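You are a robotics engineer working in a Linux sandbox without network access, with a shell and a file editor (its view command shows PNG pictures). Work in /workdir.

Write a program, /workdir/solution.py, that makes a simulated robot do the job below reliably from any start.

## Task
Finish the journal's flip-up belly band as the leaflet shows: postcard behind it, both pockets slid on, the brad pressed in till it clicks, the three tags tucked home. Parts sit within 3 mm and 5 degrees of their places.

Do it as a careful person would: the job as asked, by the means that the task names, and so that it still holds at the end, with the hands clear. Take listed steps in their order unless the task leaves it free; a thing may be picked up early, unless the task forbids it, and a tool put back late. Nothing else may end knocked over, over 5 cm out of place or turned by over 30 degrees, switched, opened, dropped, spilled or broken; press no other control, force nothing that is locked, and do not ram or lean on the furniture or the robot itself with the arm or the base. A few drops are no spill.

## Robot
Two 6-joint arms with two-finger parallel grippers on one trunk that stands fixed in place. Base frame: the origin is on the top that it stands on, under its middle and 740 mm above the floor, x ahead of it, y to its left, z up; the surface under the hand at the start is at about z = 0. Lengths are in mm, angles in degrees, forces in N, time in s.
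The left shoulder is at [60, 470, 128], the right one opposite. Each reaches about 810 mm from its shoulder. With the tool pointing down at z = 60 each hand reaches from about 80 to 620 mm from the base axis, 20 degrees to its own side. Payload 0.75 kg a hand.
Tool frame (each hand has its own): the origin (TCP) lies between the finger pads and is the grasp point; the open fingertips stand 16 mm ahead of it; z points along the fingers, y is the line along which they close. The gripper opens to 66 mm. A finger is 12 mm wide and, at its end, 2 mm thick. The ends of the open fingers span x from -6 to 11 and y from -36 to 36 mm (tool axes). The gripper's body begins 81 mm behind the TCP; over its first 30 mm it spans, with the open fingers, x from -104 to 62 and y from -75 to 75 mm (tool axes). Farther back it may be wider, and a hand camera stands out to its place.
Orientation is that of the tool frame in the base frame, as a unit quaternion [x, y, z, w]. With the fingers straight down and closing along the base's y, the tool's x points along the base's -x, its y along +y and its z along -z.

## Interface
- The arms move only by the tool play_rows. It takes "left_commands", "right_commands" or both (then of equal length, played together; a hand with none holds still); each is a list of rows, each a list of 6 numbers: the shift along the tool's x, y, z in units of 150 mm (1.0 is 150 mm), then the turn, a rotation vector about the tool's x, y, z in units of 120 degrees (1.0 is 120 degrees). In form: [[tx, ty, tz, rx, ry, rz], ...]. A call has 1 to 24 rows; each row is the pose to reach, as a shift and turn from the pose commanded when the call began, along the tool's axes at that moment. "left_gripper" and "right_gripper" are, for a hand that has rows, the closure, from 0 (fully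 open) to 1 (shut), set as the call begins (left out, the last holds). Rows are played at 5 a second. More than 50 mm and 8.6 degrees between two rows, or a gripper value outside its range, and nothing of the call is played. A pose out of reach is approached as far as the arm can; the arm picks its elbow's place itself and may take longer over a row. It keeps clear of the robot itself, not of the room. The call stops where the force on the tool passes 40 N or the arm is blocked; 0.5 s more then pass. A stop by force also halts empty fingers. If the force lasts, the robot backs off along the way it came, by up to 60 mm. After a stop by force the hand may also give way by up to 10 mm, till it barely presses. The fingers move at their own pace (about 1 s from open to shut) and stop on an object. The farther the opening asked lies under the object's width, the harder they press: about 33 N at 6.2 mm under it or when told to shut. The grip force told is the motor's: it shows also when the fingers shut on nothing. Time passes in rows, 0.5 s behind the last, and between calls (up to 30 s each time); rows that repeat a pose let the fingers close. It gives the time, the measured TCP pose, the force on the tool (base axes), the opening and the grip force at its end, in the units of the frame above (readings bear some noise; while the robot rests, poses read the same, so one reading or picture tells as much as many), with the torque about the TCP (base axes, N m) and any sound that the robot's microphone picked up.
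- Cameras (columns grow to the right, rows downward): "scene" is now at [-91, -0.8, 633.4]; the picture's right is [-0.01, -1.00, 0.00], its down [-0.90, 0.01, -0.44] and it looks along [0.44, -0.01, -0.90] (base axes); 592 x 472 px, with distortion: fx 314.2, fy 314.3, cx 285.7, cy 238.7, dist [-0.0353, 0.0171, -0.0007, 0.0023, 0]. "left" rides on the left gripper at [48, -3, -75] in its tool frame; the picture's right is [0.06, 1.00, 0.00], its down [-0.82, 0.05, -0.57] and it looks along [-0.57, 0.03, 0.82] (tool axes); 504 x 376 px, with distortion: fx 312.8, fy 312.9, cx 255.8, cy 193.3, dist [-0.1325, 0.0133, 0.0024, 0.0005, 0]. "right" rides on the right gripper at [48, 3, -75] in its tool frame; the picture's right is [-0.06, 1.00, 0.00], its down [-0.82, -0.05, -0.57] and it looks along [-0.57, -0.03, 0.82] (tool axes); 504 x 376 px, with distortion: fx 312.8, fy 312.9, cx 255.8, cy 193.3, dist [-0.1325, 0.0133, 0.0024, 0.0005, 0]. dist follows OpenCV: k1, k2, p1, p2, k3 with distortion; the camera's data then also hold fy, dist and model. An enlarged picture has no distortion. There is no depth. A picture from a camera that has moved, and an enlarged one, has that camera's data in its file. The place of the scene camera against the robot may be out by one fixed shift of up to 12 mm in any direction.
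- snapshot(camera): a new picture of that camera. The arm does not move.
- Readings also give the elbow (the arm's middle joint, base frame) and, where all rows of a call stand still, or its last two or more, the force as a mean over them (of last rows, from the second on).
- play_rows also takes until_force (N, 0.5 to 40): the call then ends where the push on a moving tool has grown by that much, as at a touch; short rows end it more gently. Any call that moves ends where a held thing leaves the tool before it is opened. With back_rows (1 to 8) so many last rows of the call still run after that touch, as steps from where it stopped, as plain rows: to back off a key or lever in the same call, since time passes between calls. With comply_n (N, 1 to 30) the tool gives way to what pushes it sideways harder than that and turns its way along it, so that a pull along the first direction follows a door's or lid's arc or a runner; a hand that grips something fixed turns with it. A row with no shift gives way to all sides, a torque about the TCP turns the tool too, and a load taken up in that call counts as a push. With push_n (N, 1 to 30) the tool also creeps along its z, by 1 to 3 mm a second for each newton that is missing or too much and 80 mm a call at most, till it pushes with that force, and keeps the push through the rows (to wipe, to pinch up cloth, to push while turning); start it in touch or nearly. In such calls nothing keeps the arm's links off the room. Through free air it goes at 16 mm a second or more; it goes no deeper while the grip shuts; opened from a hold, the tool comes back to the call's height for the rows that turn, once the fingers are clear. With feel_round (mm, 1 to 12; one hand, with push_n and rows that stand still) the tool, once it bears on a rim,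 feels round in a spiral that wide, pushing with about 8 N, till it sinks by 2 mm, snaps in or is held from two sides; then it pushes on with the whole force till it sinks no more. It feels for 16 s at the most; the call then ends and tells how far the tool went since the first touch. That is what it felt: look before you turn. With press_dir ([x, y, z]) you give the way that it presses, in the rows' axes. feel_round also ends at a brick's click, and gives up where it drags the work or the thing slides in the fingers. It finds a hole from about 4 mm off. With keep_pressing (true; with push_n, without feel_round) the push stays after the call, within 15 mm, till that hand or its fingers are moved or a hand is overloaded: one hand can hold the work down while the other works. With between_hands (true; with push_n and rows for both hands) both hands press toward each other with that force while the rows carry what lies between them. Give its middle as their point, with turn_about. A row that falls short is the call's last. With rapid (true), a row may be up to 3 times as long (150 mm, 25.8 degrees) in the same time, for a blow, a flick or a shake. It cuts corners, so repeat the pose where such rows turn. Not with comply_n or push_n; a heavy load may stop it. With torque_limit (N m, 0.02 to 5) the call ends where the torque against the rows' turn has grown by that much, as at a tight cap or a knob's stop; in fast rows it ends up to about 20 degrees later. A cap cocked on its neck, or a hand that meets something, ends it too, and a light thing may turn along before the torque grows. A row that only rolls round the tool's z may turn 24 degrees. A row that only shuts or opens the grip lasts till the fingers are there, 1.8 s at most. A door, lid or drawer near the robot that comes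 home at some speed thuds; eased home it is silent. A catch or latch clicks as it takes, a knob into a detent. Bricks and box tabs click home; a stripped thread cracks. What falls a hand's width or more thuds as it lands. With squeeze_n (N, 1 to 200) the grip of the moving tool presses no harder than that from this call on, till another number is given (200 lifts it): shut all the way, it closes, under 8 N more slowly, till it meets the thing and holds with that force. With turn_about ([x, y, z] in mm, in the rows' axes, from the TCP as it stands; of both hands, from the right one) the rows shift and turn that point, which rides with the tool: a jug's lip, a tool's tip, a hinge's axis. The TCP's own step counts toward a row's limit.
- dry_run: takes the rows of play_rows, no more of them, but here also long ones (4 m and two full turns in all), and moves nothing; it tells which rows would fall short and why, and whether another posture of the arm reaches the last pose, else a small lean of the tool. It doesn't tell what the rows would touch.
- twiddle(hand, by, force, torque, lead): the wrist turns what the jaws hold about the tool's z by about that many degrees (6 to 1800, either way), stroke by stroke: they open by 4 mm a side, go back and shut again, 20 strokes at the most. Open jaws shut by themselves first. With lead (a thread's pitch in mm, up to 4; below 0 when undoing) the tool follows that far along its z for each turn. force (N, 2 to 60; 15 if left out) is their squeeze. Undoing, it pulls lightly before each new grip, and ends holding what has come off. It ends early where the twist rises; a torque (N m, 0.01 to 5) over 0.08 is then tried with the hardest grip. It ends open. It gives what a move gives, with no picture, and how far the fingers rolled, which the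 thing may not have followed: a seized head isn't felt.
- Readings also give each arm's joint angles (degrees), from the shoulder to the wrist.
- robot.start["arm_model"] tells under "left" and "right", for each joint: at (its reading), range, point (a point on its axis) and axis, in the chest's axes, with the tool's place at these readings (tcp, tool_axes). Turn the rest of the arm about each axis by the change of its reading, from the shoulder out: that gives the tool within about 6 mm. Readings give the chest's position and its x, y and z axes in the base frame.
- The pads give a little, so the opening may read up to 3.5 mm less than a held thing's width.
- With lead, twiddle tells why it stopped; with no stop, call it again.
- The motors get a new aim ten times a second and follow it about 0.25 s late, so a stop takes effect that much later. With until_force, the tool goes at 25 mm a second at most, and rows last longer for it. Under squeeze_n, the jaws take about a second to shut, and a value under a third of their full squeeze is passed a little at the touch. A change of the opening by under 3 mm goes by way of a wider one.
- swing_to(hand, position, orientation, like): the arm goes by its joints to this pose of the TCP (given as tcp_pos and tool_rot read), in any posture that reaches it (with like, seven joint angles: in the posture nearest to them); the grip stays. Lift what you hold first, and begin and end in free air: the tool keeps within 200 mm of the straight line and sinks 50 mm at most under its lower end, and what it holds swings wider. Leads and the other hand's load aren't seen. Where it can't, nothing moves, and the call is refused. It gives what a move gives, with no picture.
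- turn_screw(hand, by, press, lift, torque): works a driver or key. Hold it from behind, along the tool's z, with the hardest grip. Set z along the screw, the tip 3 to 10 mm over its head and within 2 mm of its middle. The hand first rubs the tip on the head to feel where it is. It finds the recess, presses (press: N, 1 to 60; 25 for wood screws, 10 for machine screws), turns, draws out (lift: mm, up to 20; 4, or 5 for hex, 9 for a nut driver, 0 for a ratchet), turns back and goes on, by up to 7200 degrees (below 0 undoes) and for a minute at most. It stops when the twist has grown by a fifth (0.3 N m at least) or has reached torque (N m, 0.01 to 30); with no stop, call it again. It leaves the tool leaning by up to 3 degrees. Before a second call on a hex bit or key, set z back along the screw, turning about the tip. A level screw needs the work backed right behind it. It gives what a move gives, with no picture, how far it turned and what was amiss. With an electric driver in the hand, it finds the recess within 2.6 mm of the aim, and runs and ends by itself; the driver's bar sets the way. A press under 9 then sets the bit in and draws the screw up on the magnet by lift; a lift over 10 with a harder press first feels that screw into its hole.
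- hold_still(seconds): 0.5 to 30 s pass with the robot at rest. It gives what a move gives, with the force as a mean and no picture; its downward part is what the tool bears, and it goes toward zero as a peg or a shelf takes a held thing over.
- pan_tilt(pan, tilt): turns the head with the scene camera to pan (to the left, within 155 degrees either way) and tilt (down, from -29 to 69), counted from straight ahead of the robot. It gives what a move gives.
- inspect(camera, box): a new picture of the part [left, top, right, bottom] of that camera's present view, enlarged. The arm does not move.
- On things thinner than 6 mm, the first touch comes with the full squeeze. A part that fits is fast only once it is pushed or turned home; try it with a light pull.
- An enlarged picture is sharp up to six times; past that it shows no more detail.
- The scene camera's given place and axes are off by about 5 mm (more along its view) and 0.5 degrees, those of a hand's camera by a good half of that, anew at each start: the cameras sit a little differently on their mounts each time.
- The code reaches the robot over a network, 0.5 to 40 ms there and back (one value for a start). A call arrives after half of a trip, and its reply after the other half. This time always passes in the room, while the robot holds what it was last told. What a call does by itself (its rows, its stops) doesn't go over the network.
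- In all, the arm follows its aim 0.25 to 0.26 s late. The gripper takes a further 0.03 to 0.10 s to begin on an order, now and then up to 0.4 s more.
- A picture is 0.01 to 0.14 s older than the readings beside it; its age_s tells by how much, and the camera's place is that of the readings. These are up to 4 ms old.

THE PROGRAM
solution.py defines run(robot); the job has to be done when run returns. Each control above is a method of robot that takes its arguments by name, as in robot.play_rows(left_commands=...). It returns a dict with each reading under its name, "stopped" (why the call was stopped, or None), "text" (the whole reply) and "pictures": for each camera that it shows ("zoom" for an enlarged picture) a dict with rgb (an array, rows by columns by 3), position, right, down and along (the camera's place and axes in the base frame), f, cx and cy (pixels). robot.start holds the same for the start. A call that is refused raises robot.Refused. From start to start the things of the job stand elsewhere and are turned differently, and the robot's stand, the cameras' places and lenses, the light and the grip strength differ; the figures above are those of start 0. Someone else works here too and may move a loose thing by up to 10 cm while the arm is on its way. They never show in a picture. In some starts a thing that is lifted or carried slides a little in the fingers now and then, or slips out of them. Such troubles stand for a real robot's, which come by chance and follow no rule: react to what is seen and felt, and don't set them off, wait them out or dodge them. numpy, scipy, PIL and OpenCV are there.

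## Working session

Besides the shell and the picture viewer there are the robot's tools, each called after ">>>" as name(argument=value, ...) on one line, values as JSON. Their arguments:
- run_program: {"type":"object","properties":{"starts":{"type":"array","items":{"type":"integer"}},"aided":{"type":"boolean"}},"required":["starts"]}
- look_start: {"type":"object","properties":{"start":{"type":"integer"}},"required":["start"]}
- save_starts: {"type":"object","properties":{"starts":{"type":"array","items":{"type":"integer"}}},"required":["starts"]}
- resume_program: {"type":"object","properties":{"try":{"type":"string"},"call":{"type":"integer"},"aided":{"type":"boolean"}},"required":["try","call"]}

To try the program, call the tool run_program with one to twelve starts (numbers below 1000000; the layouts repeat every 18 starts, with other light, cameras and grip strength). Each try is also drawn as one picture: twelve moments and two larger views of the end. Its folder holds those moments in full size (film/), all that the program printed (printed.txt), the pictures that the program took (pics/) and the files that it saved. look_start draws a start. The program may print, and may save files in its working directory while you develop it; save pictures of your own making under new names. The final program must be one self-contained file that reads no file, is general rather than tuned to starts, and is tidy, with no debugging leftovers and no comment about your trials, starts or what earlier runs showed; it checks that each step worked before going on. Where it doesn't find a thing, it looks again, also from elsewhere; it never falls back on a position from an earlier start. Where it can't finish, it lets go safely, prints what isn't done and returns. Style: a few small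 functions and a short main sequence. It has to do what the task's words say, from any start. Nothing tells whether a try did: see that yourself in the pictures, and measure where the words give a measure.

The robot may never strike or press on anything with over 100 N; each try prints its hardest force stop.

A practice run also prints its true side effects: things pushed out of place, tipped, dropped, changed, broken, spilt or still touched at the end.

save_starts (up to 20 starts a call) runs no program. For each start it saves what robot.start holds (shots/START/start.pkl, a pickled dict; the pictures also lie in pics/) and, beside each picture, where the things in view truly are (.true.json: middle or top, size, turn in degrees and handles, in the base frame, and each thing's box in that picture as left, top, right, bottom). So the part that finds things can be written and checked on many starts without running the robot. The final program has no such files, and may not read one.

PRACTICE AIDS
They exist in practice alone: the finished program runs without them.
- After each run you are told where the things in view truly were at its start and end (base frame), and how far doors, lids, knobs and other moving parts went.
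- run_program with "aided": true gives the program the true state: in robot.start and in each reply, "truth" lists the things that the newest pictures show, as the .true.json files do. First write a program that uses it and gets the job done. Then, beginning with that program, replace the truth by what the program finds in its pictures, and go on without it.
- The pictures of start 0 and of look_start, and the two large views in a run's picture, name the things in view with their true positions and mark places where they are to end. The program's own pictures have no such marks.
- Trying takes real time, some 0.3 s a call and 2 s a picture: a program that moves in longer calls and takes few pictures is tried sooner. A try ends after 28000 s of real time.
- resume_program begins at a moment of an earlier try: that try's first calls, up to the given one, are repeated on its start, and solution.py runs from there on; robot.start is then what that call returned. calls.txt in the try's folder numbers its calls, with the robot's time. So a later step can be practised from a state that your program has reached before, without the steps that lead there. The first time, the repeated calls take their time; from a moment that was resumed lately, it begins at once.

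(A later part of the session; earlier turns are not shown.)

```bash
cd /workdir; wc src/*.py; cat src/a_geo.py src/b_vis.py src/c_shapes.py
```

```text
   72   251  1884 src/a_geo.py
  199  1539 10611 src/b_vis.py
  111   712  5040 src/c_shapes.py
  175  1149  9392 src/d_arm.py
  427  2684 20882 src/e_task.py
  341  1962 15500 src/f_steps.py
    4    16   151 src/x1.py
    2    14   102 src/x2.py
    4    23   147 src/x3.py
   17    58   563 src/x4.py
  146  1079  9052 src/z_debug.py
 1498  9487 73324 total
import collections
import contextlib
import copy
import itertools
import re

import cv2
import numpy as np
from numpy.linalg import inv, norm
from scipy.optimize import least_squares
from scipy.spatial.transform import Rotation


class Trouble(Exception):
    """A step has not worked; the message says how."""


# ---------------------------------------------------------------- poses (4 x 4, mm)

def pose(p=(0, 0, 0), R=np.eye(3)):
    T = np.eye(4)
    T[:3, :3], T[:3, 3] = R, p
    return T


def rot(vector):
    return Rotation.from_rotvec(vector).as_matrix()


def at(x=0, y=0, z=0, yaw=0, pitch=0, roll=0):
    return pose((x, y, z), Rotation.from_euler('ZYX', [yaw, pitch, roll], degrees=True).as_matrix())


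def apply(T, points):
    return np.asarray(points) @ T[:3, :3].T + T[:3, 3]


def twist(A, B):
    """The shift and the turn (rad), in the outer axes, that take pose A to pose B."""
    return np.r_[B[:3, 3] - A[:3, 3], Rotation.from_matrix(B[:3, :3] @ A[:3, :3].T).as_rotvec()]


def distance(A, B, radius=0):
    """How far apart two poses are, a turn counting by its arc at this radius."""
    return norm(twist(A, B) * np.repeat([1, radius], 3))


def moved(T, by):
    return pose(T[:3, 3] + by[:3], rot(by[3:]) @ T[:3, :3])


def raised(T, by):
    return at(z=by) @ T


def spun(T, heading):
    """A pose spun about its own z axis till its y axis lies square to a heading (degrees)."""
    x = np.cross(at(yaw=heading)[:3, 1], T[:3, 2])
    return pose(T[:3, 3], np.c_[x / norm(x), np.cross(T[:3, 2], x / norm(x)), T[:3, 2]])


def yaw_of(T):
    return np.degrees(np.arctan2(T[1, 0], T[0, 0]))


def tilt_of(T):
    return np.degrees(np.arccos(np.clip(T[2, 2], -1, 1)))


def spread(xy, z, tilt, yaw):
    """Covariance of a pose from its standard deviations in mm and degrees."""
    return np.diag(np.r_[xy, xy, z, np.radians([tilt, tilt, yaw])] ** 2)


# ---------------------------------------------------------------- seeing

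class Camera:
    """One of the robot's cameras."""

    def __init__(self, robot, name):
        self.robot, self.name, self.lens = robot, name, robot.start['pictures'][name]

    def picture(self, place, points, margin):
        """An enlarged picture of these points and a margin (mm) round them, the camera being at place."""
        d = apply(inv(place), np.atleast_2d(points))
        d[:, 2] = np.maximum(d[:, 2], 30)
        rays = np.clip(d[:, :2] / d[:, 2:], -1, 1)
        pixels = self.lens['f'] * rays * (1 + self.lens['dist'][0] * (rays ** 2).sum(1, keepdims=True))
        size = np.array(self.lens['rgb'].shape[1::-1])
        pad = self.lens['f'] * margin / np.median(d[:, 2])
        low, high = (np.clip(p + [self.lens['cx'], self.lens['cy']], 0, size)
                     for p in (pixels.min(0) - pad, pixels.max(0) + pad))
        half = size / 2 * np.clip(((high - low) / size).max(), 1 / 6, 1)
        middle = np.clip((low + high) / 2, half, size - half)
        reply = self.robot.inspect(camera=self.name, box=np.r_[middle - half, middle + half].tolist())
        return Picture(reply['pictures']['zoom'], place)


def camera_place(data):
    return pose(data['position'], Rotation.from_matrix(np.c_[data['right'], data['down'], data['along']]).as_matrix())


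class Picture:
    """An undistorted picture, kept as log colours so that light and colour cast cancel at edges."""

    def __init__(self, data, camera):
        self.log = np.log(cv2.GaussianBlur(data['rgb'].astype(np.float32), (0, 0), 0.6) + 12)
        self.f, self.centre, self.camera = data['f'], np.array([data['cx'], data['cy']]), camera

    def pixels(self, points):
        d = apply(inv(self.camera), points)
        return self.centre + self.f * d[..., :2] / np.maximum(d[..., 2:], 1)

    def sample(self, pixels):
        flat = pixels.reshape(len(pixels), -1, 2).astype(np.float32)
        colours = cv2.remap(self.log, flat, None, cv2.INTER_LINEAR, borderValue=(np.nan,) * 3)
        return colours.reshape(*pixels.shape[:-1], 3)

    def plan(self, T, cell, n):
        """The xy plane of a pose as seen square on, in n by n cells of so many mm."""
        x, y = np.meshgrid(*[(np.arange(3 * n) - 3 * n // 2) * cell / 3] * 2)
        fine = self.sample(self.pixels(apply(T, np.dstack([x, y, 0 * x]))))
        return cv2.resize(fine, (n, n), interpolation=cv2.INTER_AREA)

    def without(self, *bodies):
        """The same picture with the convex hulls of these sets of points blanked."""
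        other = copy.copy(self)
        other.log = self.log.copy()
        for points in bodies:
            hull = cv2.convexHull(np.int32(np.clip(self.pixels(points), -9999, 9999)))
            cv2.fillConvexPoly(other.log, hull, (np.nan,) * 3)
            cv2.polylines(other.log, [hull], True, (np.nan,) * 3, 4)
        return other


def silhouette(shape, T, eye):
    """The ends of a shape's edge pieces as seen from eye: the lower edge where a side face shows."""
    a, b, up = apply(T, shape[:, :3]), apply(T, shape[:, 3:6]), T[:3, 2]
    facing = (np.cross(b - a, up) * (eye - a)).sum(1) > 0
    drop = np.outer((facing == (up @ (eye - T[:3, 3]) > 0)) * shape[:, 6], up)
    return a - drop, b - drop


def search(picture, shape, T, reach, turn):
    """Slide and turn a shape in its plane, by up to reach (mm) and turn (degrees); best pose and score."""
    size = norm(shape[:, :2], axis=1).max()
    cell, top, eye = max(size / 20, reach / 200), T[2, 3] + np.median(shape[:, 2]), picture.camera[:3, 3]
    shifts, margin = int(reach / cell) + 1, int((size + 20) / cell)
    plan, slopes = picture.plan(at(*T[:2, 3], top), cell, 2 * (shifts + margin) + 1), {}
    for key in set(map(tuple, shape[:, 7:])):
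        gy, gx = np.nan_to_num(np.gradient(cv2.GaussianBlur(plan @ np.float32(key), (3, 3), 0.5)))
        slopes[key] = np.array([gx, gy]) / (np.hypot(gx, gy) + 0.04)
    best, pieces = (-1, T), shape[::len(shape) // 70 + 1]
    for yaw in np.arange(-turn, turn + 1, 4):
        U = moved(T, np.r_[0, 0, 0, 0, 0, np.radians(yaw)])
        a, b = (eye + (p - eye) * (top - eye[2]) / (p[:, 2:] - eye[2]) for p in silhouette(pieces, U, eye))
        cells = np.clip(np.round(((a + b) / 2 - T[:3, 3]) / cell), -margin, margin).astype(int) + margin
        along = np.float32((b - a) / norm(b - a, axis=1, keepdims=True))
        score = 0
        for (i, j, _), (dx, dy, _), key in zip(cells, along, pieces[:, 7:]):
            gx, gy = slopes[tuple(key)][:, j:j + 2 * shifts + 1, i:i + 2 * shifts + 1]
            score = score + dx * gy - dy * gx
        j, i = np.unravel_index(score.argmax(), score.shape)
        if score[j, i] / len(pieces) > best[0]:
            best = score[j, i] / len(pieces), at((i - shifts) * cell, (j - shifts) * cell) @ U
    return best[::-1]


def spot(picture, key, T, reach):
    """Slide a pose in its plane, by up to reach (mm), onto the small patch that stands out most in a colour key."""
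    cells = int(reach / 1.5) + 5
    strength = picture.plan(T, 1.5, 2 * cells + 1) @ np.float32(key)
    glint, small, large = (cv2.getStructuringElement(cv2.MORPH_ELLIPSE, (n, n)) for n in (5, 7, 15))
    patches = cv2.morphologyEx(np.nan_to_num(strength, nan=-9), cv2.MORPH_CLOSE, glint)
    patches = cv2.blur(cv2.erode(patches, small), (3, 3))
    patches -= cv2.morphologyEx(np.nan_to_num(strength, nan=9), cv2.MORPH_OPEN, large)
    j, i = np.unravel_index(patches.argmax(), patches.shape)
    return T @ at((i - cells) * 1.5, (j - cells) * 1.5)


def meeting(pictures, points):
    """Where the lines of sight to a point in each picture meet, and the nearest point to that on each line."""
    rays = np.array(points) - [picture.camera[:3, 3] for picture in pictures]
    across = np.array([np.eye(3) - 0.98 * np.outer(ray, ray) / (ray @ ray) for ray in rays])
    middle = np.linalg.solve(across.sum(0), np.einsum('nij,nj->i', across, points))
    return middle, [middle + A @ (point - middle) for A, point in zip(across, points)]


def find_edges(picture, shape, T, reach):
    """For each edge piece in view: its middle, the plane through the camera in which the picture
    shows its edge (normal and offset), how clear that edge is, and the size of a pixel there."""
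    eye, axes = picture.camera[:3, 3], picture.camera[:3, :3]
    shape = shape(apply(inv(T), eye)) if callable(shape) else shape
    a, b = silhouette(shape, T, eye)
    pa, pb = picture.pixels(a), picture.pixels(b)
    shown = np.isfinite(picture.sample(np.stack([pa, pb], axis=1))).all((1, 2))
    if not shown.any():
        return np.zeros((0, 9))
    middle, pa, pb, key = (a + b)[shown] / 2, pa[shown], pb[shown], shape[shown, 7:]
    out = (pb - pa)[:, ::-1] * [-1, 1] / norm(pb - pa, axis=1, keepdims=True)
    out *= np.sign(T[:3, 2] @ (eye - T[:3, 3]))
    pixel = (middle - eye) @ axes[:, 2] / picture.f
    radius = np.clip(reach / pixel, 1.5, 60)
    k = np.arange(-radius.max() - 2, radius.max() + 2, 0.5)
    strip = pa[:, None] + np.linspace(0, 1, 7)[:, None] * (pb - pa)[:, None]
    profile = np.median(picture.sample(strip[:, :, None] + k[:, None] * out[:, None, None]), axis=1)
    step, k = np.nan_to_num(profile[:, :-4] - profile[:, 4:]), k[2:-2]
    strength = np.maximum((step * key[:, None]).sum(2), 0)
    near = np.maximum(1 - 0.6 * (k / radius[:, None]) ** 2, 0) * (abs(k) <= radius[:, None])
    peaks = (strength[:, 1:-1] >= np.maximum(strength[:, :-2], strength[:, 2:])) * (strength * near)[:, 1:-1]
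    i = peaks.argmax(1) + 1
    left, peak, right = (strength[np.arange(len(i)), i + d] for d in (-1, 0, 1))
    offset = k[i] + 0.25 * np.clip((right - left) / (2 * peak - left - right + 1e-6), -1, 1)
    found = (pa + pb) / 2 + offset[:, None] * out - picture.centre
    normal = np.c_[out, -(found * out).sum(1) / picture.f] @ axes.T
    return np.c_[middle, normal, normal @ eye, np.clip(peaks.max(1) / 0.06, 0, 1) ** 2, pixel]


def fit(pictures, shape, T, doubt, reach):
    """Fit a shape's pose to the edges in pictures, from pose T with covariance doubt.
    Returns the pose and its support: the share of the edges in view that bear it out."""
    start, firmness = T, inv(doubt)
    for r in np.geomspace(reach, min(reach, 0.5), 5):
        edges = np.vstack([find_edges(p, shape, T, r) for p in pictures])
        if len(edges) < 6:
            return start, 0
        points, normal, offset, clear, pixel = apply(inv(T), edges[:, :3]), edges[:, 3:6], *edges[:, 6:].T
        noise = np.hypot(0.08, 0.4 * pixel)
        for slack in np.geomspace(0.7, 0.25, 5) * r:
            arms = points @ T[:3, :3].T
            miss = offset - ((arms + T[:3, 3]) * normal).sum(1)
            J = np.c_[normal, np.cross(arms, normal)]
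            width = np.hypot(slack, 2 * noise)
            weight = clear / (1 + (miss / width) ** 2) ** 2 / (0.5 * width) ** 2
            information = firmness + J.T @ (weight[:, None] * J)
            T = moved(T, np.linalg.solve(information, J.T @ (weight * miss) + firmness @ twist(T, start)))
    return T, np.mean(clear * (abs(miss) < width))


def refit(picture, shape, T, doubt, reach, enough=0.7):
    """Fit a shape's pose, and again with more freedom while its support is poor."""
    best = T, 0
    for loose in (1, 2.5, 5):
        found, support = fit([picture], shape, T, doubt * loose ** 2, reach * loose ** 0.8)
        if loose > 1:
            found, support = fit([picture], shape, found, doubt * loose, 2)
        if support > best[1] + 0.1:
            best = found, support
        if best[1] > enough:
            break
    return best


# How a flat part may lie, on its stand, the page, another part or the table: height, tilt and way of the tilt.
LIES = [(z, 0, 0) for z in (15, 22, 30, 0)] + [(z, tilt, way) for z, tilt, step in (
    (9, 10, 90), (19, 10, 90), (29, 10, 90), (14, 28, 45), (28, 28, 90)) for way in range(0, 360, step)]


def locate(picture, shape, T):
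    """Fit a flat part that shows about where T does, however it lies."""
    eye, best = picture.camera[:3, 3], (T, 0)
    for z, tilt, way in LIES:
        middle = eye + (T[:3, 3] - eye) * (z - eye[2]) / (T[2, 3] - eye[2])
        guess, _ = search(picture, shape, at(*middle, yaw_of(T) + way, tilt) @ at(yaw=-way), 16, 16)
        guess, _ = fit([picture], shape, guess, spread(4, 0.5 + tilt / 8, 0.3 + tilt / 4, 3), 4)
        found, support = fit([picture], shape, guess, spread(2, 1, 1 + tilt / 8, 2), 2)
        if support > best[1] + 0.04:
            best = found, support
        if best[1] > 0.78:
            break
    return best


# ---------------------------------------------------------------- the things' outlines

# Colour keys: weights of log red, green and blue that are higher on a thing than around it.
YELLOW, MAGENTA, BLUE, GREEN = (.5, .5, -1), (.5, -1.2, .7), (-1, 0, 1), (-1, 1, 0)
KRAFT, PALE, BRIGHT, DARK = (.4, .3, -1), (-.2, -.1, .7), (.15, .15, .15), (-.15, -.15, -.15)
BRASS, CREAM, WINE = (.3, .45, -.95), (-1.2, 1.2, .5), (.5, -1.3, .6)


def outline(corners, top, thickness, key, step=4):
    """Edge pieces of a counter-clockwise polygon; each row: both ends, the thickness, the colour key."""
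    rows = []
    for a, b in zip(corners, np.roll(corners, -1, axis=0)):
        cuts = np.linspace(a, b, int(norm(b - a) / step) + 2)
        rows += [np.r_[p, top, q, top, thickness, key] for p, q in zip(cuts, cuts[1:])]
    return np.array(rows)


def box(x0, x1, y0, y1):
    return np.array([(x0, y0), (x1, y0), (x1, y1), (x0, y1)])


def circle(x, y, radius, n=20):
    angles = np.linspace(0, 2 * np.pi, n, endpoint=False)
    return np.c_[np.cos(angles), np.sin(angles)] * radius * (1 + 3.3 / n ** 2) + (x, y)


def mirrored(half):
    return np.array(half + [(x, -y, *z) for x, y, *z in half[::-1]], float)


def placed(shape, T):
    return np.c_[apply(T, shape[:, :3]), apply(T, shape[:, 3:6]), shape[:, 6:]]


def card(corners, key, button_x, button_key, thickness=1.6):
    return np.vstack([outline(corners, 1.6, thickness, key), outline(circle(button_x, 0, 7.4), 10.6, 9, button_key)])


def pocket(key):
    body, lip = outline(box(-29, 19, -28, 28), 10, 10, KRAFT), outline(box(19, 29, -28, 28), 5.8, 5.8, KRAFT)
    walls = np.vstack([body, lip])
    return np.vstack([outline(box(-28.5, 18.5, -27.5, 27.5), 10, 0, key, 3),
                      walls[(walls[:, 0] != 19) | (walls[:, 3] != 19)]])


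def fingertips(half_opening):
    """The outline of both fingertips in the hand's frame, as the hand's camera sees them."""
    one = np.array([(-6.9, 5.8, 10), (-4.9, 1.6, 0), (-4.9, -0.2, 0), (5.1, -0.2, 0), (7.9, 0.6, 10)])
    rows = []
    for corners in (one + (0, half_opening, 0), ((one + (0, half_opening, 0)) * (1, -1, 1))[::-1]):
        for a, b in zip(corners, corners[1:]):
            cuts = np.linspace(a, b, 5)
            rows += [np.r_[p, q, 0, DARK] for p, q in zip(cuts, cuts[1:])]
    return np.array(rows)


def rings(*sizes):
    return np.array([(x, y, z) for radius, z in sizes for x, y in circle(0, 0, radius, 24)])


# The brad's frame: the middle of its head, z away from the pin.
HEAD, PIN = rings((7.94, -4), (7.94, 4), (5, 7)), rings((1.2, -14), (2, -13), (2, -10), (2, -7), (2, -4))


def brad(eye):
    """The brad's outline as seen from a point in its own frame."""
    across = np.linalg.svd(eye[None])[2][1:]
    across[0] *= np.sign(np.cross(*across) @ eye * eye[2])

    def flat(points):
        return np.float32(points @ across.T / (1 - points @ eye / (eye @ eye))[..., None])
    rows = []
    for part, other, step in ((HEAD, PIN, 2.5), (PIN, HEAD, 1.2)):
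        corners, cover = part[cv2.convexHull(flat(part), returnPoints=False).ravel()], cv2.convexHull(flat(other))
        for a, b in zip(corners, np.roll(corners, -1, axis=0)):
            cuts = np.linspace(a, b, int(norm(b - a) / step) + 2)
            rows += [np.r_[p, q, 0, BRASS] for p, q in zip(cuts, cuts[1:]) if norm(flat(p) - flat(q)) > 0.6
                     and cv2.pointPolygonTest(cover, flat((p + q) / 2).tolist(), False) < 0]
    return np.array(rows)


def body(shape, T):
    """Points whose hull is about the space that a shape takes up."""
    if shape is brad:
        return apply(T, np.vstack([HEAD, PIN]))
    return apply(T, np.vstack([shape[:, :3], shape[:, :3] - shape[:, 6:7] * (0, 0, 1)]))


FINGER = np.array([[(-5, 0, 0), (5, 0, 0), (-5, 2, 0), (-20, 33, 75), (26, 5, 75), (26, 60, 60)],
                   [(-22, 3, 60), (-23.5, 20, 60), (-23.5, 60, 60), (-20, 33, 75), (26, 5, 75), (26, 60, 60)]])
GRIPPER = mirrored([(104, 22, 104), (116, 22, 127), (30, 75, 100), (-30, 75, 100), (-50, 8, 85), (-59, 8, 95)])
TAG = mirrored([(37.85, 11.4), (27.9, 21.35), (-34.9, 21.35), (-37.85, 18.4)])
SHAPES = {
    'postcard': card(box(-52, 52, -35, 35), YELLOW, -42, DARK),
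    'rose pocket': pocket(MAGENTA),
    'blue pocket': pocket(BLUE),
    'kraft tag': card(TAG, YELLOW, 28, PALE),
    'striped tag': card(TAG * 0.995, CREAM, 28, (-.9, .6, 0), 0),
    'dotted tag': card(TAG, WINE, 28, YELLOW),
    'brad': brad,
    'board': outline(box(-105, 105, -125, 125), 8, 0, BRIGHT, 8),
    'journal': np.vstack([outline(box(3.55, 116.5, -114, 114), 22, 0, PALE, 6),
                          outline(box(-116.5, -3.55, -114, 114), 22, 0, BRIGHT, 6),
                          outline(box(-89.8, -42.8, -87.5, -32.5), 26.2, 0, GREEN)]),
}
GREEN_POCKET = at(-71.3, -60, 16.2, 180)
SHAPES['green pocket'] = placed(SHAPES['journal'], inv(GREEN_POCKET))
LID = np.c_[box(-29, 19, -28, 28), [10] * 4]
BAND = placed(outline(mirrored([(112, 6), (100.5, 13.8), (-106, 13.8)]), 28.3, 1.6, YELLOW), at(60, yaw=-90))
```

```bash
cd /workdir; cat src/d_arm.py src/e_task.py
```

```text
# ---------------------------------------------------------------- an arm

# The hand's frame in the tool's: between the fingertips, z up the fingers, the camera on its -x side.
TIP = pose((3.6, 0, 16), np.diag([-1., 1, -1]))
JOINTS = [0, 1, 3, 4, 5, 6]


class Arm:
    """An arm with its hand camera. Its soft joints are led through their friction and steered by the
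    readings; the readings' own errors (offset, shift) and the camera's place (eye) are calibrated."""

    def __init__(self, robot, side, sounds):
        self.robot, self.side, self.sounds, self.camera = robot, side, sounds, Camera(robot, side)
        self.sign = 1 if side == 'right' else -1
        model, chest = robot.start['arm_model'][side], np.array(robot.start['chest position'])
        self.zero, self.range = np.radians(model['at'])[JOINTS], np.radians(model['range'])[JOINTS]
        self.points, self.axes = np.array(model['point'])[JOINTS] + chest, np.array(model['axis'])[JOINTS]
        self.home = pose(model['tcp'] + chest, Rotation.from_matrix(np.transpose(model['tool_axes'])).as_matrix())
        self.offset, self.shift, self.bias = np.zeros(6), np.zeros(3), np.zeros(6)
        self.read(robot.start)
        self.aim, self.unsure = self.q - np.radians([0, 0.4, 0, 0, 0, 0]) * max(self.stretch(self.q), 0), False
        self.eye = inv(self.chain(self.q)[0] @ TIP) @ camera_place(robot.start['pictures'][side])

    def chain(self, q):
        """The tool's pose and Jacobian at joint angles q."""
        T, axes, points = np.eye(4), [], []
        for axis, point, angle in zip(self.axes, self.points, q - self.zero):
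            axes.append(T[:3, :3] @ axis)
            points.append(apply(T, point))
            R = rot(axis / norm(axis) * angle)
            T = T @ pose(point - R @ point, R)
        T = T @ self.home
        return T, np.vstack([np.cross(axes, T[:3, 3] - points).T, np.transpose(axes)])

    def read(self, reply):
        q = np.radians(reply[self.side + '_joint angles'])[JOINTS]
        T, J = self.chain(q)
        miss = reply[self.side + '_tcp_pos'] - T[:3, 3]
        self.q = q + J[:3].T @ np.linalg.solve(J[:3] @ J[:3].T + 2e4 * np.eye(3), miss)
        self.opening, self.grasp = reply[self.side + '_grip_width'], reply[self.side + '_grip_force']
        self.sounds += re.findall('snap|click|pop', str(reply.get('heard')))

    @property
    def hand(self):
        return pose(self.shift) @ self.chain(self.q + self.offset)[0] @ TIP

    def angles(self, hand, q=None):
        """The joint readings at which the hand has this pose, or None if it is out of reach."""
        goal = pose(-self.shift) @ hand @ inv(TIP)
        if q is None:
            roll = (self.bearing(goal) - yaw_of(hand) + 180) % 360 - 180
            q = np.radians([self.sign * self.bearing(goal), 17, 92, 0, 69, self.sign * roll])
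        for _ in range(40):
            T, J = self.chain(q + self.offset)
            change = np.linalg.solve(J, twist(T, goal))
            q = q + change / max(1, abs(change).max() / 0.3)
            if abs(change).max() < 1e-6:
                inside = (q > self.range[:, 0] + 0.04).all() and (q < self.range[:, 1] - 0.04).all()
                return q if inside and q[2] > np.radians(22) else None
        return None

    def reaches(self, *hands):
        """Whether the arm takes all these hand poses with ease."""
        return all(q is not None and q[2] > np.radians(42) and q[4] > np.radians(14) and abs(q[5]) < np.radians(160)
                   for q in map(self.angles, hands))

    def bearing(self, T):
        return np.degrees(np.arctan2(*(T[:2, 3] - self.points[0, :2])[::-1]))

    def stretch(self, q):
        """How far out the wrist is: about 0 at half the reach, 1.5 at the full one."""
        return (norm(apply(self.chain(q)[0], (0, 0, -200))[:2] - self.points[0, :2]) - 320) / 170

    def lead(self, goal, q):
        """The command that takes the joints from q to goal against sag and friction."""
        sag = np.radians([0, -0.37 - 0.55 * self.stretch(goal), 0, 0, 0, 0])
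        friction = np.radians([0.13, 0.9 + 0.22 * self.stretch(goal), 0.33, 0.12, 0.12, 0.15])
        return goal + sag + self.bias + friction * np.clip((goal - q) / np.radians(0.1), -1, 1)

    def play(self, commands, **options):
        """Send joint commands as rows, with more put in where a row would be too long."""
        commands = [q for a, b in zip([self.aim, *commands], commands)
                    for q in np.linspace(a, b, int(distance(self.chain(a)[0], self.chain(b)[0], 330) / 47) + 2)[1:]]
        for first in range(0, len(commands), 24):
            start = inv(self.chain(self.aim)[0])
            rows = [twist(np.eye(4), start @ self.chain(q)[0]) / np.repeat([150, np.radians(120)], 3)
                    for q in commands[first:first + 24]]
            try:
                reply = self.robot.play_rows(**{self.side + '_commands': np.array(rows).tolist()}, **options)
            except self.robot.Refused as refusal:
                raise Trouble(f'the {self.side} arm refused a move: {refusal}') from refusal
            self.read(reply)
            self.aim = commands[first:first + 24][-1]
            if reply['stopped'] or 'out of reach' in reply['text']:
                self.aim, self.unsure = self.q, True
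                raise Trouble(f"the {self.side} arm was stopped ({reply['stopped'] or 'out of reach'})")
        return reply

    def path(self, goal, stride, turn, swing=None):
        """Joint angles along the straight way to a hand pose. Where the shortest turn is beyond the wrist,
        the hand turns as it would if each joint went evenly through its swing."""
        start, path = self.hand, [self.q]
        way = twist(start, goal)
        n = int(max(norm(way[:3]) / stride, np.degrees(norm(way[3:] if swing is None else 1.2 * swing)) / turn)) + 1
        for i in range(1, n + 1):
            hand = moved(start, way * i / n)
            if swing is not None:
                hand[:3, :3] = (self.chain(self.q + self.offset + swing * i / n)[0] @ TIP)[:3, :3]
            path.append(self.angles(hand, path[-1]))
            if swing is None and (path[-1] is None or path[-1][4] < 0.1):
                end = self.angles(goal)
                if end is not None and end[4] > 0.1:
                    return self.path(goal, stride, turn, end - self.q)
            if path[-1] is None:
                raise Trouble(f'the {self.side} hand cannot reach {goal[:3, 3].round()}')
        return path

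    def move(self, goal, stride=22):
        """Go straight through free air."""
        path = self.path(goal, stride, 5)
        self.bias[:3] *= 0.5
        commands = [self.lead(q, before) for before, q in zip(path, path[1:])]
        self.play(commands + commands[-1:])
        if self.unsure:  # a stop resets the robot's command; where the arm has got to tells what it is now
            self.aim, self.unsure = self.aim + self.q - path[-1], False

    def hop(self, goal, height=75, stride=22):
        """Rise to a height, cross over and come down to goal."""
        if distance(self.hand, goal, 100) < 6:
            return
        height = max(height, goal[2, 3])
        if self.hand[2, 3] < height - 5:
            self.move(raised(self.hand, height - self.hand[2, 3]))
        self.move(raised(goal, height - goal[2, 3]), stride)
        if height > goal[2, 3] + 1:
            self.move(goal)

    def step(self, q, learn):
        way = self.chain(q)[0][:3, 3] - self.chain(self.q)[0][:3, 3]
        self.play([self.lead(q, self.q)] * 2)
        miss = self.chain(q)[0][:3, 3] - self.chain(self.q)[0][:3, 3]
        if norm(miss) > (5.5 if learn and miss @ way > 0 else 8) + 1.5 * self.stretch(q):
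            self.unsure, self.bias = norm(miss) > 13, np.zeros(6)
            raise Trouble(f'the {self.side} hand has met something')
        self.bias = np.clip(self.bias + learn * np.clip(q - self.q, -0.004, 0.004), -0.02, 0.02)

    def glide(self, goal, within=0.5, stride=5, patience=6, learn=0.4):
        """Go straight in short steps, then settle till the hand is within so many mm."""
        path = self.path(goal, stride, 2)
        for q in path[1:]:
            self.step(q, learn)
        for _ in range(patience):
            if norm(twist(self.hand, goal) * [0.7, 0.7, 1, 30, 30, 30]) < within:
                break
            self.step(path[-1], learn)

    def lean(self, goal, within=0.7, stride=5, patience=0):
        """Glide towards a pose that may lie in a contact; the soft joints keep the push light."""
        self.glide(goal, within, stride, patience, learn=0)

    def grip(self, opening, squeeze=200):
        """Set the opening (mm); 0 shuts the fingers with that squeeze (N)."""
        for _ in range(6):
            before = self.opening
            self.play([self.aim] * 2, squeeze_n=squeeze, **{self.side + '_gripper': 1 - opening / 66})
            if abs(self.opening - opening) < 1 or self.grasp > min(squeeze, 20) / 2 and before - self.opening < 1:
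                break

    def picture(self, points, margin):
        """A picture of these points from the hand's camera, with the fingers blanked."""
        hand, finger = self.hand, FINGER + (0, self.opening / 2, 0)
        picture = self.camera.picture(hand @ self.eye, points, margin)
        return picture.without(*apply(hand, finger), *apply(hand, finger * (1, -1, 1)))


# ---------------------------------------------------------------- the job's measures

def on_band(v, lift=0):
    """A pocket's pose on the band, the band being lifted by so many degrees."""
    return at(60, 106, 27.5, roll=-lift) @ at(0, v - 106, -2.9)


# The parts in the leaflet's order: what each goes on or into, and its place there.
# The journal's frame has x across the pages and y up them; a pocket's has x towards its mouth.
PAGE, MOUTH, TUCKED = 22, -140.5, at(14, 0, 5.8)
HOMES = {
    'postcard': ('journal', at(60, 5, PAGE)),
    'rose pocket': ('journal', on_band(50)),
    'blue pocket': ('journal', on_band(-40)),
    'brad': ('journal', at(60, -94, 32.3)),
    'kraft tag': ('rose pocket', TUCKED),
    'striped tag': ('blue pocket', TUCKED),
    'dotted tag': ('green pocket', TUCKED),
    'green pocket': ('journal', GREEN_POCKET),
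}
ON_BAND = ('rose pocket', 'blue pocket')
LEAFLET = np.c_[box(400, 900, -90, 900), [PAGE] * 4]  # the part of the table that it may stand on or hide
ROUGHLY, LEVEL, FLAT = spread(4, 4, 1, 2), spread(2, 0.4, 0.3, 1.5), spread(2, 2, 0.03, 2)
PARKED = {'left': at(190, 400, 250, yaw=-30), 'right': at(190, -430, 250, yaw=30)}


class Desk:
    """The robot and what it knows of the things."""

    def __init__(self, robot):
        self.robot, self.scene = robot, Camera(robot, 'scene')
        self.sounds = []                            # those of the brad's catch, as it takes or lets go
        self.left, self.right = Arm(robot, 'left', self.sounds), Arm(robot, 'right', self.sounds)
        self.outlook = None                         # the scene camera's place
        self.where = {}                             # poses as last seen
        self.laid = {'green pocket': GREEN_POCKET}  # poses of started parts, on what they go on or into
        self.hold = None                            # the part that is in a hand
        self.tried = collections.defaultdict(list)  # grasps that were tried on a part since it was last held
        self.folded = False

    def has_clicked(self):
        return bool(self.sounds) and self.sounds[-1] != 'pop'

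    def follow_journal(self):
        for name, (base, _) in [('green pocket', HOMES['green pocket']), *HOMES.items()]:
            if name in self.laid:
                self.where[name] = self.where[base] @ self.laid[name]

    def seat(self, name):
        """The pose to steer a part by. A pocket slides along the band, so its tag must lead it back to its place."""
        base = HOMES[name][0]
        astray = (inv(self.where[base]) @ self.where['journal'] @ HOMES[base][1])[1, 3] if base in ON_BAND else 0
        return self.where[base] @ at(0, np.clip(1.5 * astray, -5, 5))

    def covers(self, name, T):
        """What may hide some of the postcard or of a tag that lies at T."""
        base, place = HOMES.get(name, (None, None))
        if not name.endswith(('card', 'tag')) or base not in ('journal', *self.laid):
            return []
        off = inv(self.where[base] @ place) @ T
        x, y, z = off[:3, 3]
        if abs(x) > (80 if name == 'postcard' else 46) or abs(y) > 15 or z > 12 or abs(yaw_of(off)) > 25:
            return []
        if name != 'postcard':
            return [apply(self.where[base], LID)]
        above = [body(SHAPES[other], self.where[other]) for other in self.laid if other not in (name, 'green pocket')]
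        return above + [body(BAND, self.where['journal'])] if self.folded else []


# ---------------------------------------------------------------- finding things

def look_for(desk, name, camera, place, doubt=spread(5, 0.5, 0.3, 3)):
    """Seek a thing about its last place, then on its own side, then all over the table; None if it isn't there."""
    shape, height, best = SHAPES[name], 15 if name in HOMES else 0, (None, 0.55)
    areas = [(at(270, 70 if name == 'journal' else -200, height), 170, 180), (at(270, -20, height), 380, 180)]
    if name in desk.where:
        areas.insert(0, (at(*desk.where[name][:2, 3], height, yaw_of(desk.where[name])), 110, 24))
    for middle, reach, turn in areas:
        wide = camera.picture(place, middle[:3, 3], reach * 0.8 + norm(shape[:, :2], axis=1).max())
        T, _ = search(wide, shape, middle, reach, turn)
        close = camera.picture(place, body(shape, T), 30).without(*desk.covers(name, T))
        found = locate(close, shape, T) if name in HOMES else refit(close, shape, T, doubt, 9)
        best = max(best, found, key=lambda x: x[1])
        if best[1] > 0.68:
            break
    return best[0]


def survey(desk, name):
    """Find a thing with the scene camera or, failing that, with a hand's camera from high up."""
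    T = look_for(desk, name, desk.scene, desk.outlook)
    for arm in (desk.right, desk.left):
        if T is None:
            arm.hop(at(250, -300 * arm.sign, 200, 80 * arm.sign))
            T = look_for(desk, name, arm.camera, arm.hand @ arm.eye, ROUGHLY)
            park(arm)
    if T is None:
        raise Trouble(f'the {name} is not to be seen')
    desk.where[name] = T
    return T


def observe(desk, arm, name, hiding=(), doubt=spread(2, 2, 1, 2), near=None, shape=None):
    """Measure a thing with a hand's camera, looking round about if it is not quite where it was."""
    doubt = spread(4, 0.3, 0.3, 0.3) if name == 'brad' else doubt  # one view tells little of its distance and tilt
    shape, T, reach = SHAPES[name] if shape is None else shape, desk.where[name], 1.5 * doubt[0, 0] ** 0.5
    hiding = [*hiding, *desk.covers(name, T)]
    picture = arm.picture(body(shape, T) if near is None else near, 4 * reach).without(*hiding)
< truncated lines 286-289 >
        T = spot(picture, BRASS, T, 25) if shape is brad else search(picture, shape, T, 50, 12)[0]
        T, better = locate(picture, shape, T) if is_loose else refit(picture, shape, T, 4 * doubt, 6)
        found, support = (T, better) if better > max(0.6, support + 0.08) else (found, support)
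    if support < 0.4:
        raise Trouble(f'the {name} is not where it was')
    desk.where[name] = found
    return found


def is_over_journal(desk, points, margin=0):
    return (abs(apply(inv(desk.where['journal']), points)[..., :2]) < 120 + margin).all(-1)


def is_clear(desk, hand):
    """Whether the gripper's body is above all that lies on the table and keeps off the trunk and the wall."""
    corners = apply(hand, GRIPPER)
    return ((corners[:, 2] > np.where(is_over_journal(desk, corners, 15), 45, 31)).all()
            and norm(corners[:, :2], axis=1).min() > 55 and corners[:, 0].max() < max(hand[0, 3] + 5, 500))


def fit_brad(pictures, spots):
    """The brad's pose, however it lies, and its support, from pictures and the spot where it shows in each."""
    best = None, 0
    for tilt, yaw in [(0, 0), (180, 0)] + [(tilt, yaw) for tilt in (30, 90, 135) for yaw in range(0, 360, 45)]:
        middles = [fit([picture], brad, at(*point, yaw, tilt), spread(4, 4, 8, 8), 6)[0][:3, 3]
                   for picture, point in zip(pictures, meeting(pictures, spots)[1])]
        centred = [copy.copy(picture) for picture in pictures]
        for picture, middle in zip(centred, middles):
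            picture.camera = pose(-middle) @ picture.camera
        turned, support = fit(centred, brad, at(yaw=yaw, pitch=tilt), spread(2, 2, 15, 15), 2)
        support += 0.08 * (tilt == 0)  # upright, its pin may be out of sight in a hole
        best = max(best, (pose(meeting(pictures, middles)[0]) @ turned, support), key=lambda x: x[1])
    return best


def study_brad(desk, T, buttons):
    """Fit the brad to two low views of a spot, from the hand on that side."""
    arm, other = (desk.right, desk.left) if T[1, 3] < 70 else (desk.left, desk.right)
    park(other)
    hands = [at(*T[:2, 3], 55, arm.bearing(T) + turn) @ at(-35, pitch=lean)
             for lean in (-35, -50) for turn in range(-60, 61, 15)]
    hands, pictures, spots = [hand for hand in hands if is_clear(desk, hand) and arm.reaches(hand)], [], []
    if not is_over_journal(desk, T[:3, 3], -8):  # the journal hides what lies close beside it
        hands = [hand for hand in hands if not is_over_journal(desk, (3 * T + hand @ arm.eye)[:3, 3] / 4)] or hands
    for side in (min, max) if hands else ():
        with contextlib.suppress(Trouble):
            arm.hop(side(hands, key=lambda hand: round(yaw_of(inv(at(yaw=arm.bearing(T))) @ hand))))
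        spots.append(spot(arm.picture(T[:3, 3], 50).without(*buttons), BRASS, T, 26)[:3, 3])
        pictures.append(arm.picture(spots[-1], 22).without(*buttons))
    return fit_brad(pictures, spots) if hands else (None, 0)


def find_brad(desk):
    """Study the most brass-coloured spots in turn, other than the buttons and the leaflet's pictures;
    first where it was last, then about the journal and the board, then all over the table."""
    for name in ('board', 'dotted tag'):
        survey(desk, name)
    hiding = [body(SHAPES[name][-20:], T) for name, T in desk.where.items() if name.endswith(('card', 'tag'))]
    buttons, areas = list(hiding), [(250, -140, 220), (250, -170, 380), (250, -140, 220), (250, 50, 380)]
    if 'brad' in desk.where:
        areas.insert(0, (*desk.where.pop('brad')[:2, 3], 15))
    for x, y, reach in areas:
        table = at(x, y, 17)
        picture = desk.scene.picture(desk.outlook, apply(table, rings((1.1 * reach, 0))), 0)
        T = spot(picture.without(*hiding, LEAFLET), BRASS, table, reach)
        found, support = study_brad(desk, T, buttons)
        if support > 0.7 or support > 0.55 and distance(found, desk.where['journal'] @ HOMES['brad'][1]) < 5:
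            return found
        hiding.append(apply(T, rings((14, 0))))
        park(desk.left)
        park(desk.right)
    raise Trouble('the brad is not to be seen')


def free_stand(desk):
    """The postcard's stand, at the board's near end."""
    board = at(*desk.where['board'][:2, 3], 15, yaw_of(desk.where['board']))
    return min((board @ at(yaw=yaw) @ at(-30, -82) for yaw in (0, 180)), key=lambda T: T[0, 3])


def band_is_down(desk):
    J = desk.where['journal']
    picture = desk.scene.picture(desk.outlook, body(BAND, J), 15)
    desk.folded = bool(fit([picture], BAND, J, spread(1.5, 0.3, 0.1, 0.7), 3)[1] > 0.5)
    return desk.folded


# ---------------------------------------------------------------- getting ready

def calibrate_eye(arm):
    """Find where the camera sits on the hand, from the open fingertips."""
    tips, hand = fingertips(33), arm.hand
    pictures = [arm.camera.picture(hand @ arm.eye, apply(hand, (0, y, 3)), 16) for y in (-33, 33)]
    T = hand
    for reach in (6, 1.5):
        T, support = fit(pictures, tips, T, spread(3, 3, 0.01, 0.01), reach)
    if support < 0.5:
        raise Trouble(f'the {arm.side} camera does not show the fingertips')
    arm.eye = inv(T) @ hand @ arm.eye


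def sight_journal(desk, arm):
    """The hand's true pose, from a view of the whole journal; the hand may lean some degrees off."""
    J, hand, shape = desk.where['journal'], arm.hand, SHAPES['journal']
    picture, best = arm.picture(body(shape, J), 60), (0, None)
    for lean in [(0, 0)] + [(4 * np.cos(a), 4 * np.sin(a)) for a in np.arange(6) * np.pi / 3]:
        guess = moved(hand, np.radians([0, 0, 0, *lean, 0]))
        picture.camera = guess @ arm.eye
        T, _ = search(picture, shape, J, 45, 8)
        T, _ = fit([picture], shape, T, spread(8, 10, 4, 3), 12)
        T, support = fit([picture], shape, T, spread(3, 5, 2, 2), 2)
        best = max(best, (support, J @ inv(T) @ guess), key=lambda x: x[0])
        if support > 0.75:
            break
    return best[1] if best[0] > 0.6 and distance(hand, best[1]) < 35 else None


def calibrate(desk, arm):
    """Find the errors of an arm's joint readings, from views of the journal."""
    sights, J = [], desk.where['journal']
    arm.offset, arm.shift = np.zeros(6), np.zeros(3)
    for u, v, z, yaw, pitch in [(60, -70, 150, 45, 0), (90, -30, 110, 90, -15), (60, -100, 90, 0, 0)]:
        goal = J @ at(arm.sign * u, v, z, 90 + arm.sign * yaw, pitch)
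        if arm.angles(goal) is None or goal[0, 3] < 100:
            continue
        arm.move(goal)
        arm.glide(goal, within=2, patience=3)
        if not sights:
            calibrate_eye(arm)
        true = sight_journal(desk, arm)
        if true is None:
            continue
        sights.append((arm.q, true))

        def misses(x):
            off = [twist(pose(x[6:]) @ arm.chain(q + x[:6])[0] @ TIP, T) for q, T in sights]
            return np.r_[(off / np.repeat([0.6, 0.003], 3)).ravel(),
                         x / np.r_[np.radians([0.7, 0.6, 0.7, 2.3, 2, 2.6]), 8, 8, 3]]
        x = least_squares(misses, np.zeros(9), loss='soft_l1').x
        arm.offset, arm.shift = x[:6], x[6:]
    park(arm)
    if norm((survey(desk, 'journal') - J)[:2, 3]) > 4:
        raise Trouble('the journal has been moved')
    if not sights:
        raise Trouble(f'the {arm.side} camera does not show the journal')


def park(arm):
    """Take a hand out of the way; by the joints, shoulder first, if it can't go straight."""
    if distance(arm.hand, PARKED[arm.side]) > 40:
        try:
            if arm.hand[2, 3] < 70:
                arm.move(raised(arm.hand, 75 - arm.hand[2, 3]))
            arm.move(PARKED[arm.side])
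        except Trouble:
            arm.play(np.linspace(arm.q - np.radians([0, 14, 0, 0, 0, 0]), arm.angles(PARKED[arm.side]), 40))
            arm.move(PARKED[arm.side])


def get_ready(desk):
    """Take both hands out of the way and level the scene camera on the journal."""
    for arm in (desk.left, desk.right):
        if distance(arm.hand, PARKED[arm.side]) > 40:
            arm.move(at(-90) @ arm.hand)
            park(arm)
    desk.robot.pan_tilt(pan=0, tilt=58)
    desk.outlook = camera_place(desk.robot.snapshot(camera='scene')['pictures']['scene'])
    J = look_for(desk, 'journal', desk.scene, desk.outlook, spread(5, 15, 1, 3))
    if J is None:
        raise Trouble('the journal is not to be seen')
    desk.where['journal'] = at(*J[:2, 3], 0, yaw_of(J))
    desk.outlook = desk.where['journal'] @ inv(J) @ desk.outlook
    desk.follow_journal()
    for name in set(SHAPES) - {'journal', 'green pocket', 'brad'}:
        T = look_for(desk, name, desk.scene, desk.outlook)
        if T is not None:
            desk.where[name] = T


def make_room(desk):
    """Ease the journal over if the right hand cannot reach across it, or get between it and the trunk."""
    for _ in range(4):
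        J = survey(desk, 'journal')
        too_far, too_near = apply(J, (60, -100, 0))[1] - 75, 90 - apply(J, (60, -150, 0))[0]
        if too_far <= 0 and too_near <= 0:
            return
        heading, way = (0, too_far + 12) if too_far > 0 else (90, too_near + 8)
        start = J @ at(yaw=heading) @ at(-138, 0, 14)
        desk.left.hop(start, 100)
        desk.left.move(start @ at(23 + way), stride=4)
        desk.left.move(desk.left.hand @ at(-10))
        park(desk.left)
    raise Trouble('the journal is out of reach')


# ---------------------------------------------------------------- holding a part

class Hold:
    """A part in a hand; grasp is the pose on it that the hand was meant to take."""

    def __init__(self, desk, arm, name, grasp):
        self.desk, self.arm, self.name, self.origin = desk, arm, name, desk.where[name]
        x, _, z = (inv(arm.hand) @ self.origin @ grasp)[:3, 3]
        self.inhand = at(x, 0, z) @ inv(grasp)

    @property
    def pose(self):
        return self.arm.hand @ self.inhand

    def hand_for(self, goal):
        return goal @ inv(self.inhand)

    def body(self):
        return body(SHAPES[self.name], self.pose)

    def check(self):
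        """Measure how the part sits in the fingers."""
        if self.arm.opening < 1 or self.arm.grasp < 4:
            raise Trouble(f'the {self.name} is not in the fingers')
        picture = self.arm.picture(self.body(), 8).without(*self.desk.covers(self.name, self.pose))
        doubt = spread(1.5, 1.5, 2, 2)
        if self.name == 'brad':  # it can only turn between the pads, and that shows only from its side
            eye, axis = apply(inv(self.inhand), self.arm.eye[:3, 3]), self.arm.hand[:3, 1]
            doubt[3:, 3:] *= 1e-4
            doubt[3:, 3:] += np.radians(2) ** 2 * np.outer(axis, axis) * (norm(eye[:2]) > 0.6 * abs(eye[2]))
        T, support = refit(picture, SHAPES[self.name], self.pose, doubt, 3, enough=0.6)
        if support < 0.4:
            raise Trouble(f'the {self.name} sits badly in the fingers')
        self.inhand = inv(self.arm.hand) @ T

    def sight(self, **view):
        """Measure the part in the fingers, then what it goes on or into; returns the pose of that."""
        self.check()
        base, hiding = HOMES[self.name][0], self.body()
        if self.name == 'postcard' and self.pose[2, 3] < PAGE + 12:  # this low it hides too much of the journal
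            return self.desk.where[base]
        view['doubt'] = FLAT  # too few of the journal's edges show past the hand to tell its tilt
        if base != 'journal':
            P = self.desk.where[base]
            view = dict(doubt=LEVEL, near=apply(P, LID * (1.5, 1.5, 1)))
            hiding = apply(P, np.maximum(apply(inv(P), hiding), (22, -np.inf, -np.inf)))
        return observe(self.desk, self.arm, base, [hiding], **view)

    def lift(self):
        """Take the part up; a tag that may be caught in its pocket is drawn out first."""
        if self.name.endswith('tag') and self.desk.covers(self.name, self.pose):
            P = self.desk.where[HOMES[self.name][0]]
            self.arm.move(pose(P[:3, 0] * (64 - (inv(P) @ self.pose)[0, 3])) @ self.arm.hand, stride=5)
        self.arm.lean(raised(self.arm.hand, 12), stride=4.1)
        self.arm.move(raised(self.arm.hand, 12))
        self.check()

    def carry(self, goal):
        """Carry the part just over what lies on its way, so that it would neither fall nor roll far."""
        points, hand = body(SHAPES[self.name], goal), self.hand_for(goal)
        others = np.vstack([body(SHAPES[name], T) for name, T in self.desk.where.items() if name != self.name])
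        gaps = norm(others[:, None, :2] - np.linspace(self.pose[:2, 3], goal[:2, 3], 40), axis=2).min(1)
        top = others[gaps < norm(points - goal[:3, 3], axis=1).max() + 10, 2].max(initial=31)
        self.arm.hop(hand, hand[2, 3] + top + 9 - points[:, 2].min(), 8 if self.name == 'brad' else 18)

    def release(self):
        self.desk.where[self.name], self.desk.hold = self.pose, None
        self.arm.grip(min(self.arm.opening + 14, 66))
        self.arm.move(raised(self.arm.hand, 25), stride=6)
        self.arm.grip(66)

    def set_down(self, goal):
        self.carry(raised(goal, 10))
        self.check()
        self.arm.glide(self.hand_for(raised(goal, 4)), within=1)
        self.arm.lean(self.hand_for(raised(goal, 0.5)))
        self.release()


def opening_for(name):
    return 66 if name in ON_BAND else 28


def has_room(desk, name, hand):
    """Whether the fingers, open for a part, keep off the table and the other things, and have not failed there."""
    profile = (6.5, 0, 0), (6.5, 4, 0), (10, 8, 10), (13, 13, 20), (16, 17, 32)
    tips = apply(hand, mirrored([(side * x, opening_for(name) / 2 + y, z) for x, y, z in profile for side in (-1, 1)]))
    if tips[:, 2].min() < 0 or any(distance(hand, other, 40) < 10 for other in desk.tried[name]):
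        return False
    for other in set(desk.where) - {name, 'brad', 'green pocket'}:
        shape, points = SHAPES[other], apply(inv(desk.where[other]), tips)
        inside = (abs(points[:, :2]) < shape[:, :2].max(0) + 3).all(1)
        if (inside & (points[:, 2] < np.median(shape[:, 2]) - 2.5)).any():
            return False
    return True


def look_at(desk, arm, name, grasp):
    """Hold the open hand over a part and measure it."""
    desk.tried[name].append(desk.where[name] @ grasp)
    arm.hop(desk.where[name] @ grasp @ at(z=50))
    return observe(desk, arm, name, doubt=ROUGHLY)


def take(desk, arm, name, grasp):
    """Close the hand on a part that it has looked at."""
    arm.move(desk.where[name] @ grasp @ at(z=18))
    goal = observe(desk, arm, name) @ grasp
    arm.grip(opening_for(name))
    arm.glide(goal @ at(z=10), within=1.2)
    arm.glide(goal @ at(z=3), within=0.8)
    arm.lean(goal, patience=2)
    if (inv(goal) @ arm.hand)[2, 3] > 3:
        raise Trouble(f'the fingers do not get down to the {name}')
    desk.tried[name].clear()
    desk.hold = Hold(desk, arm, name, grasp)
    arm.grip(0, 200 if name == 'brad' else 12 if name in ON_BAND else 15)
    return desk.hold
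```

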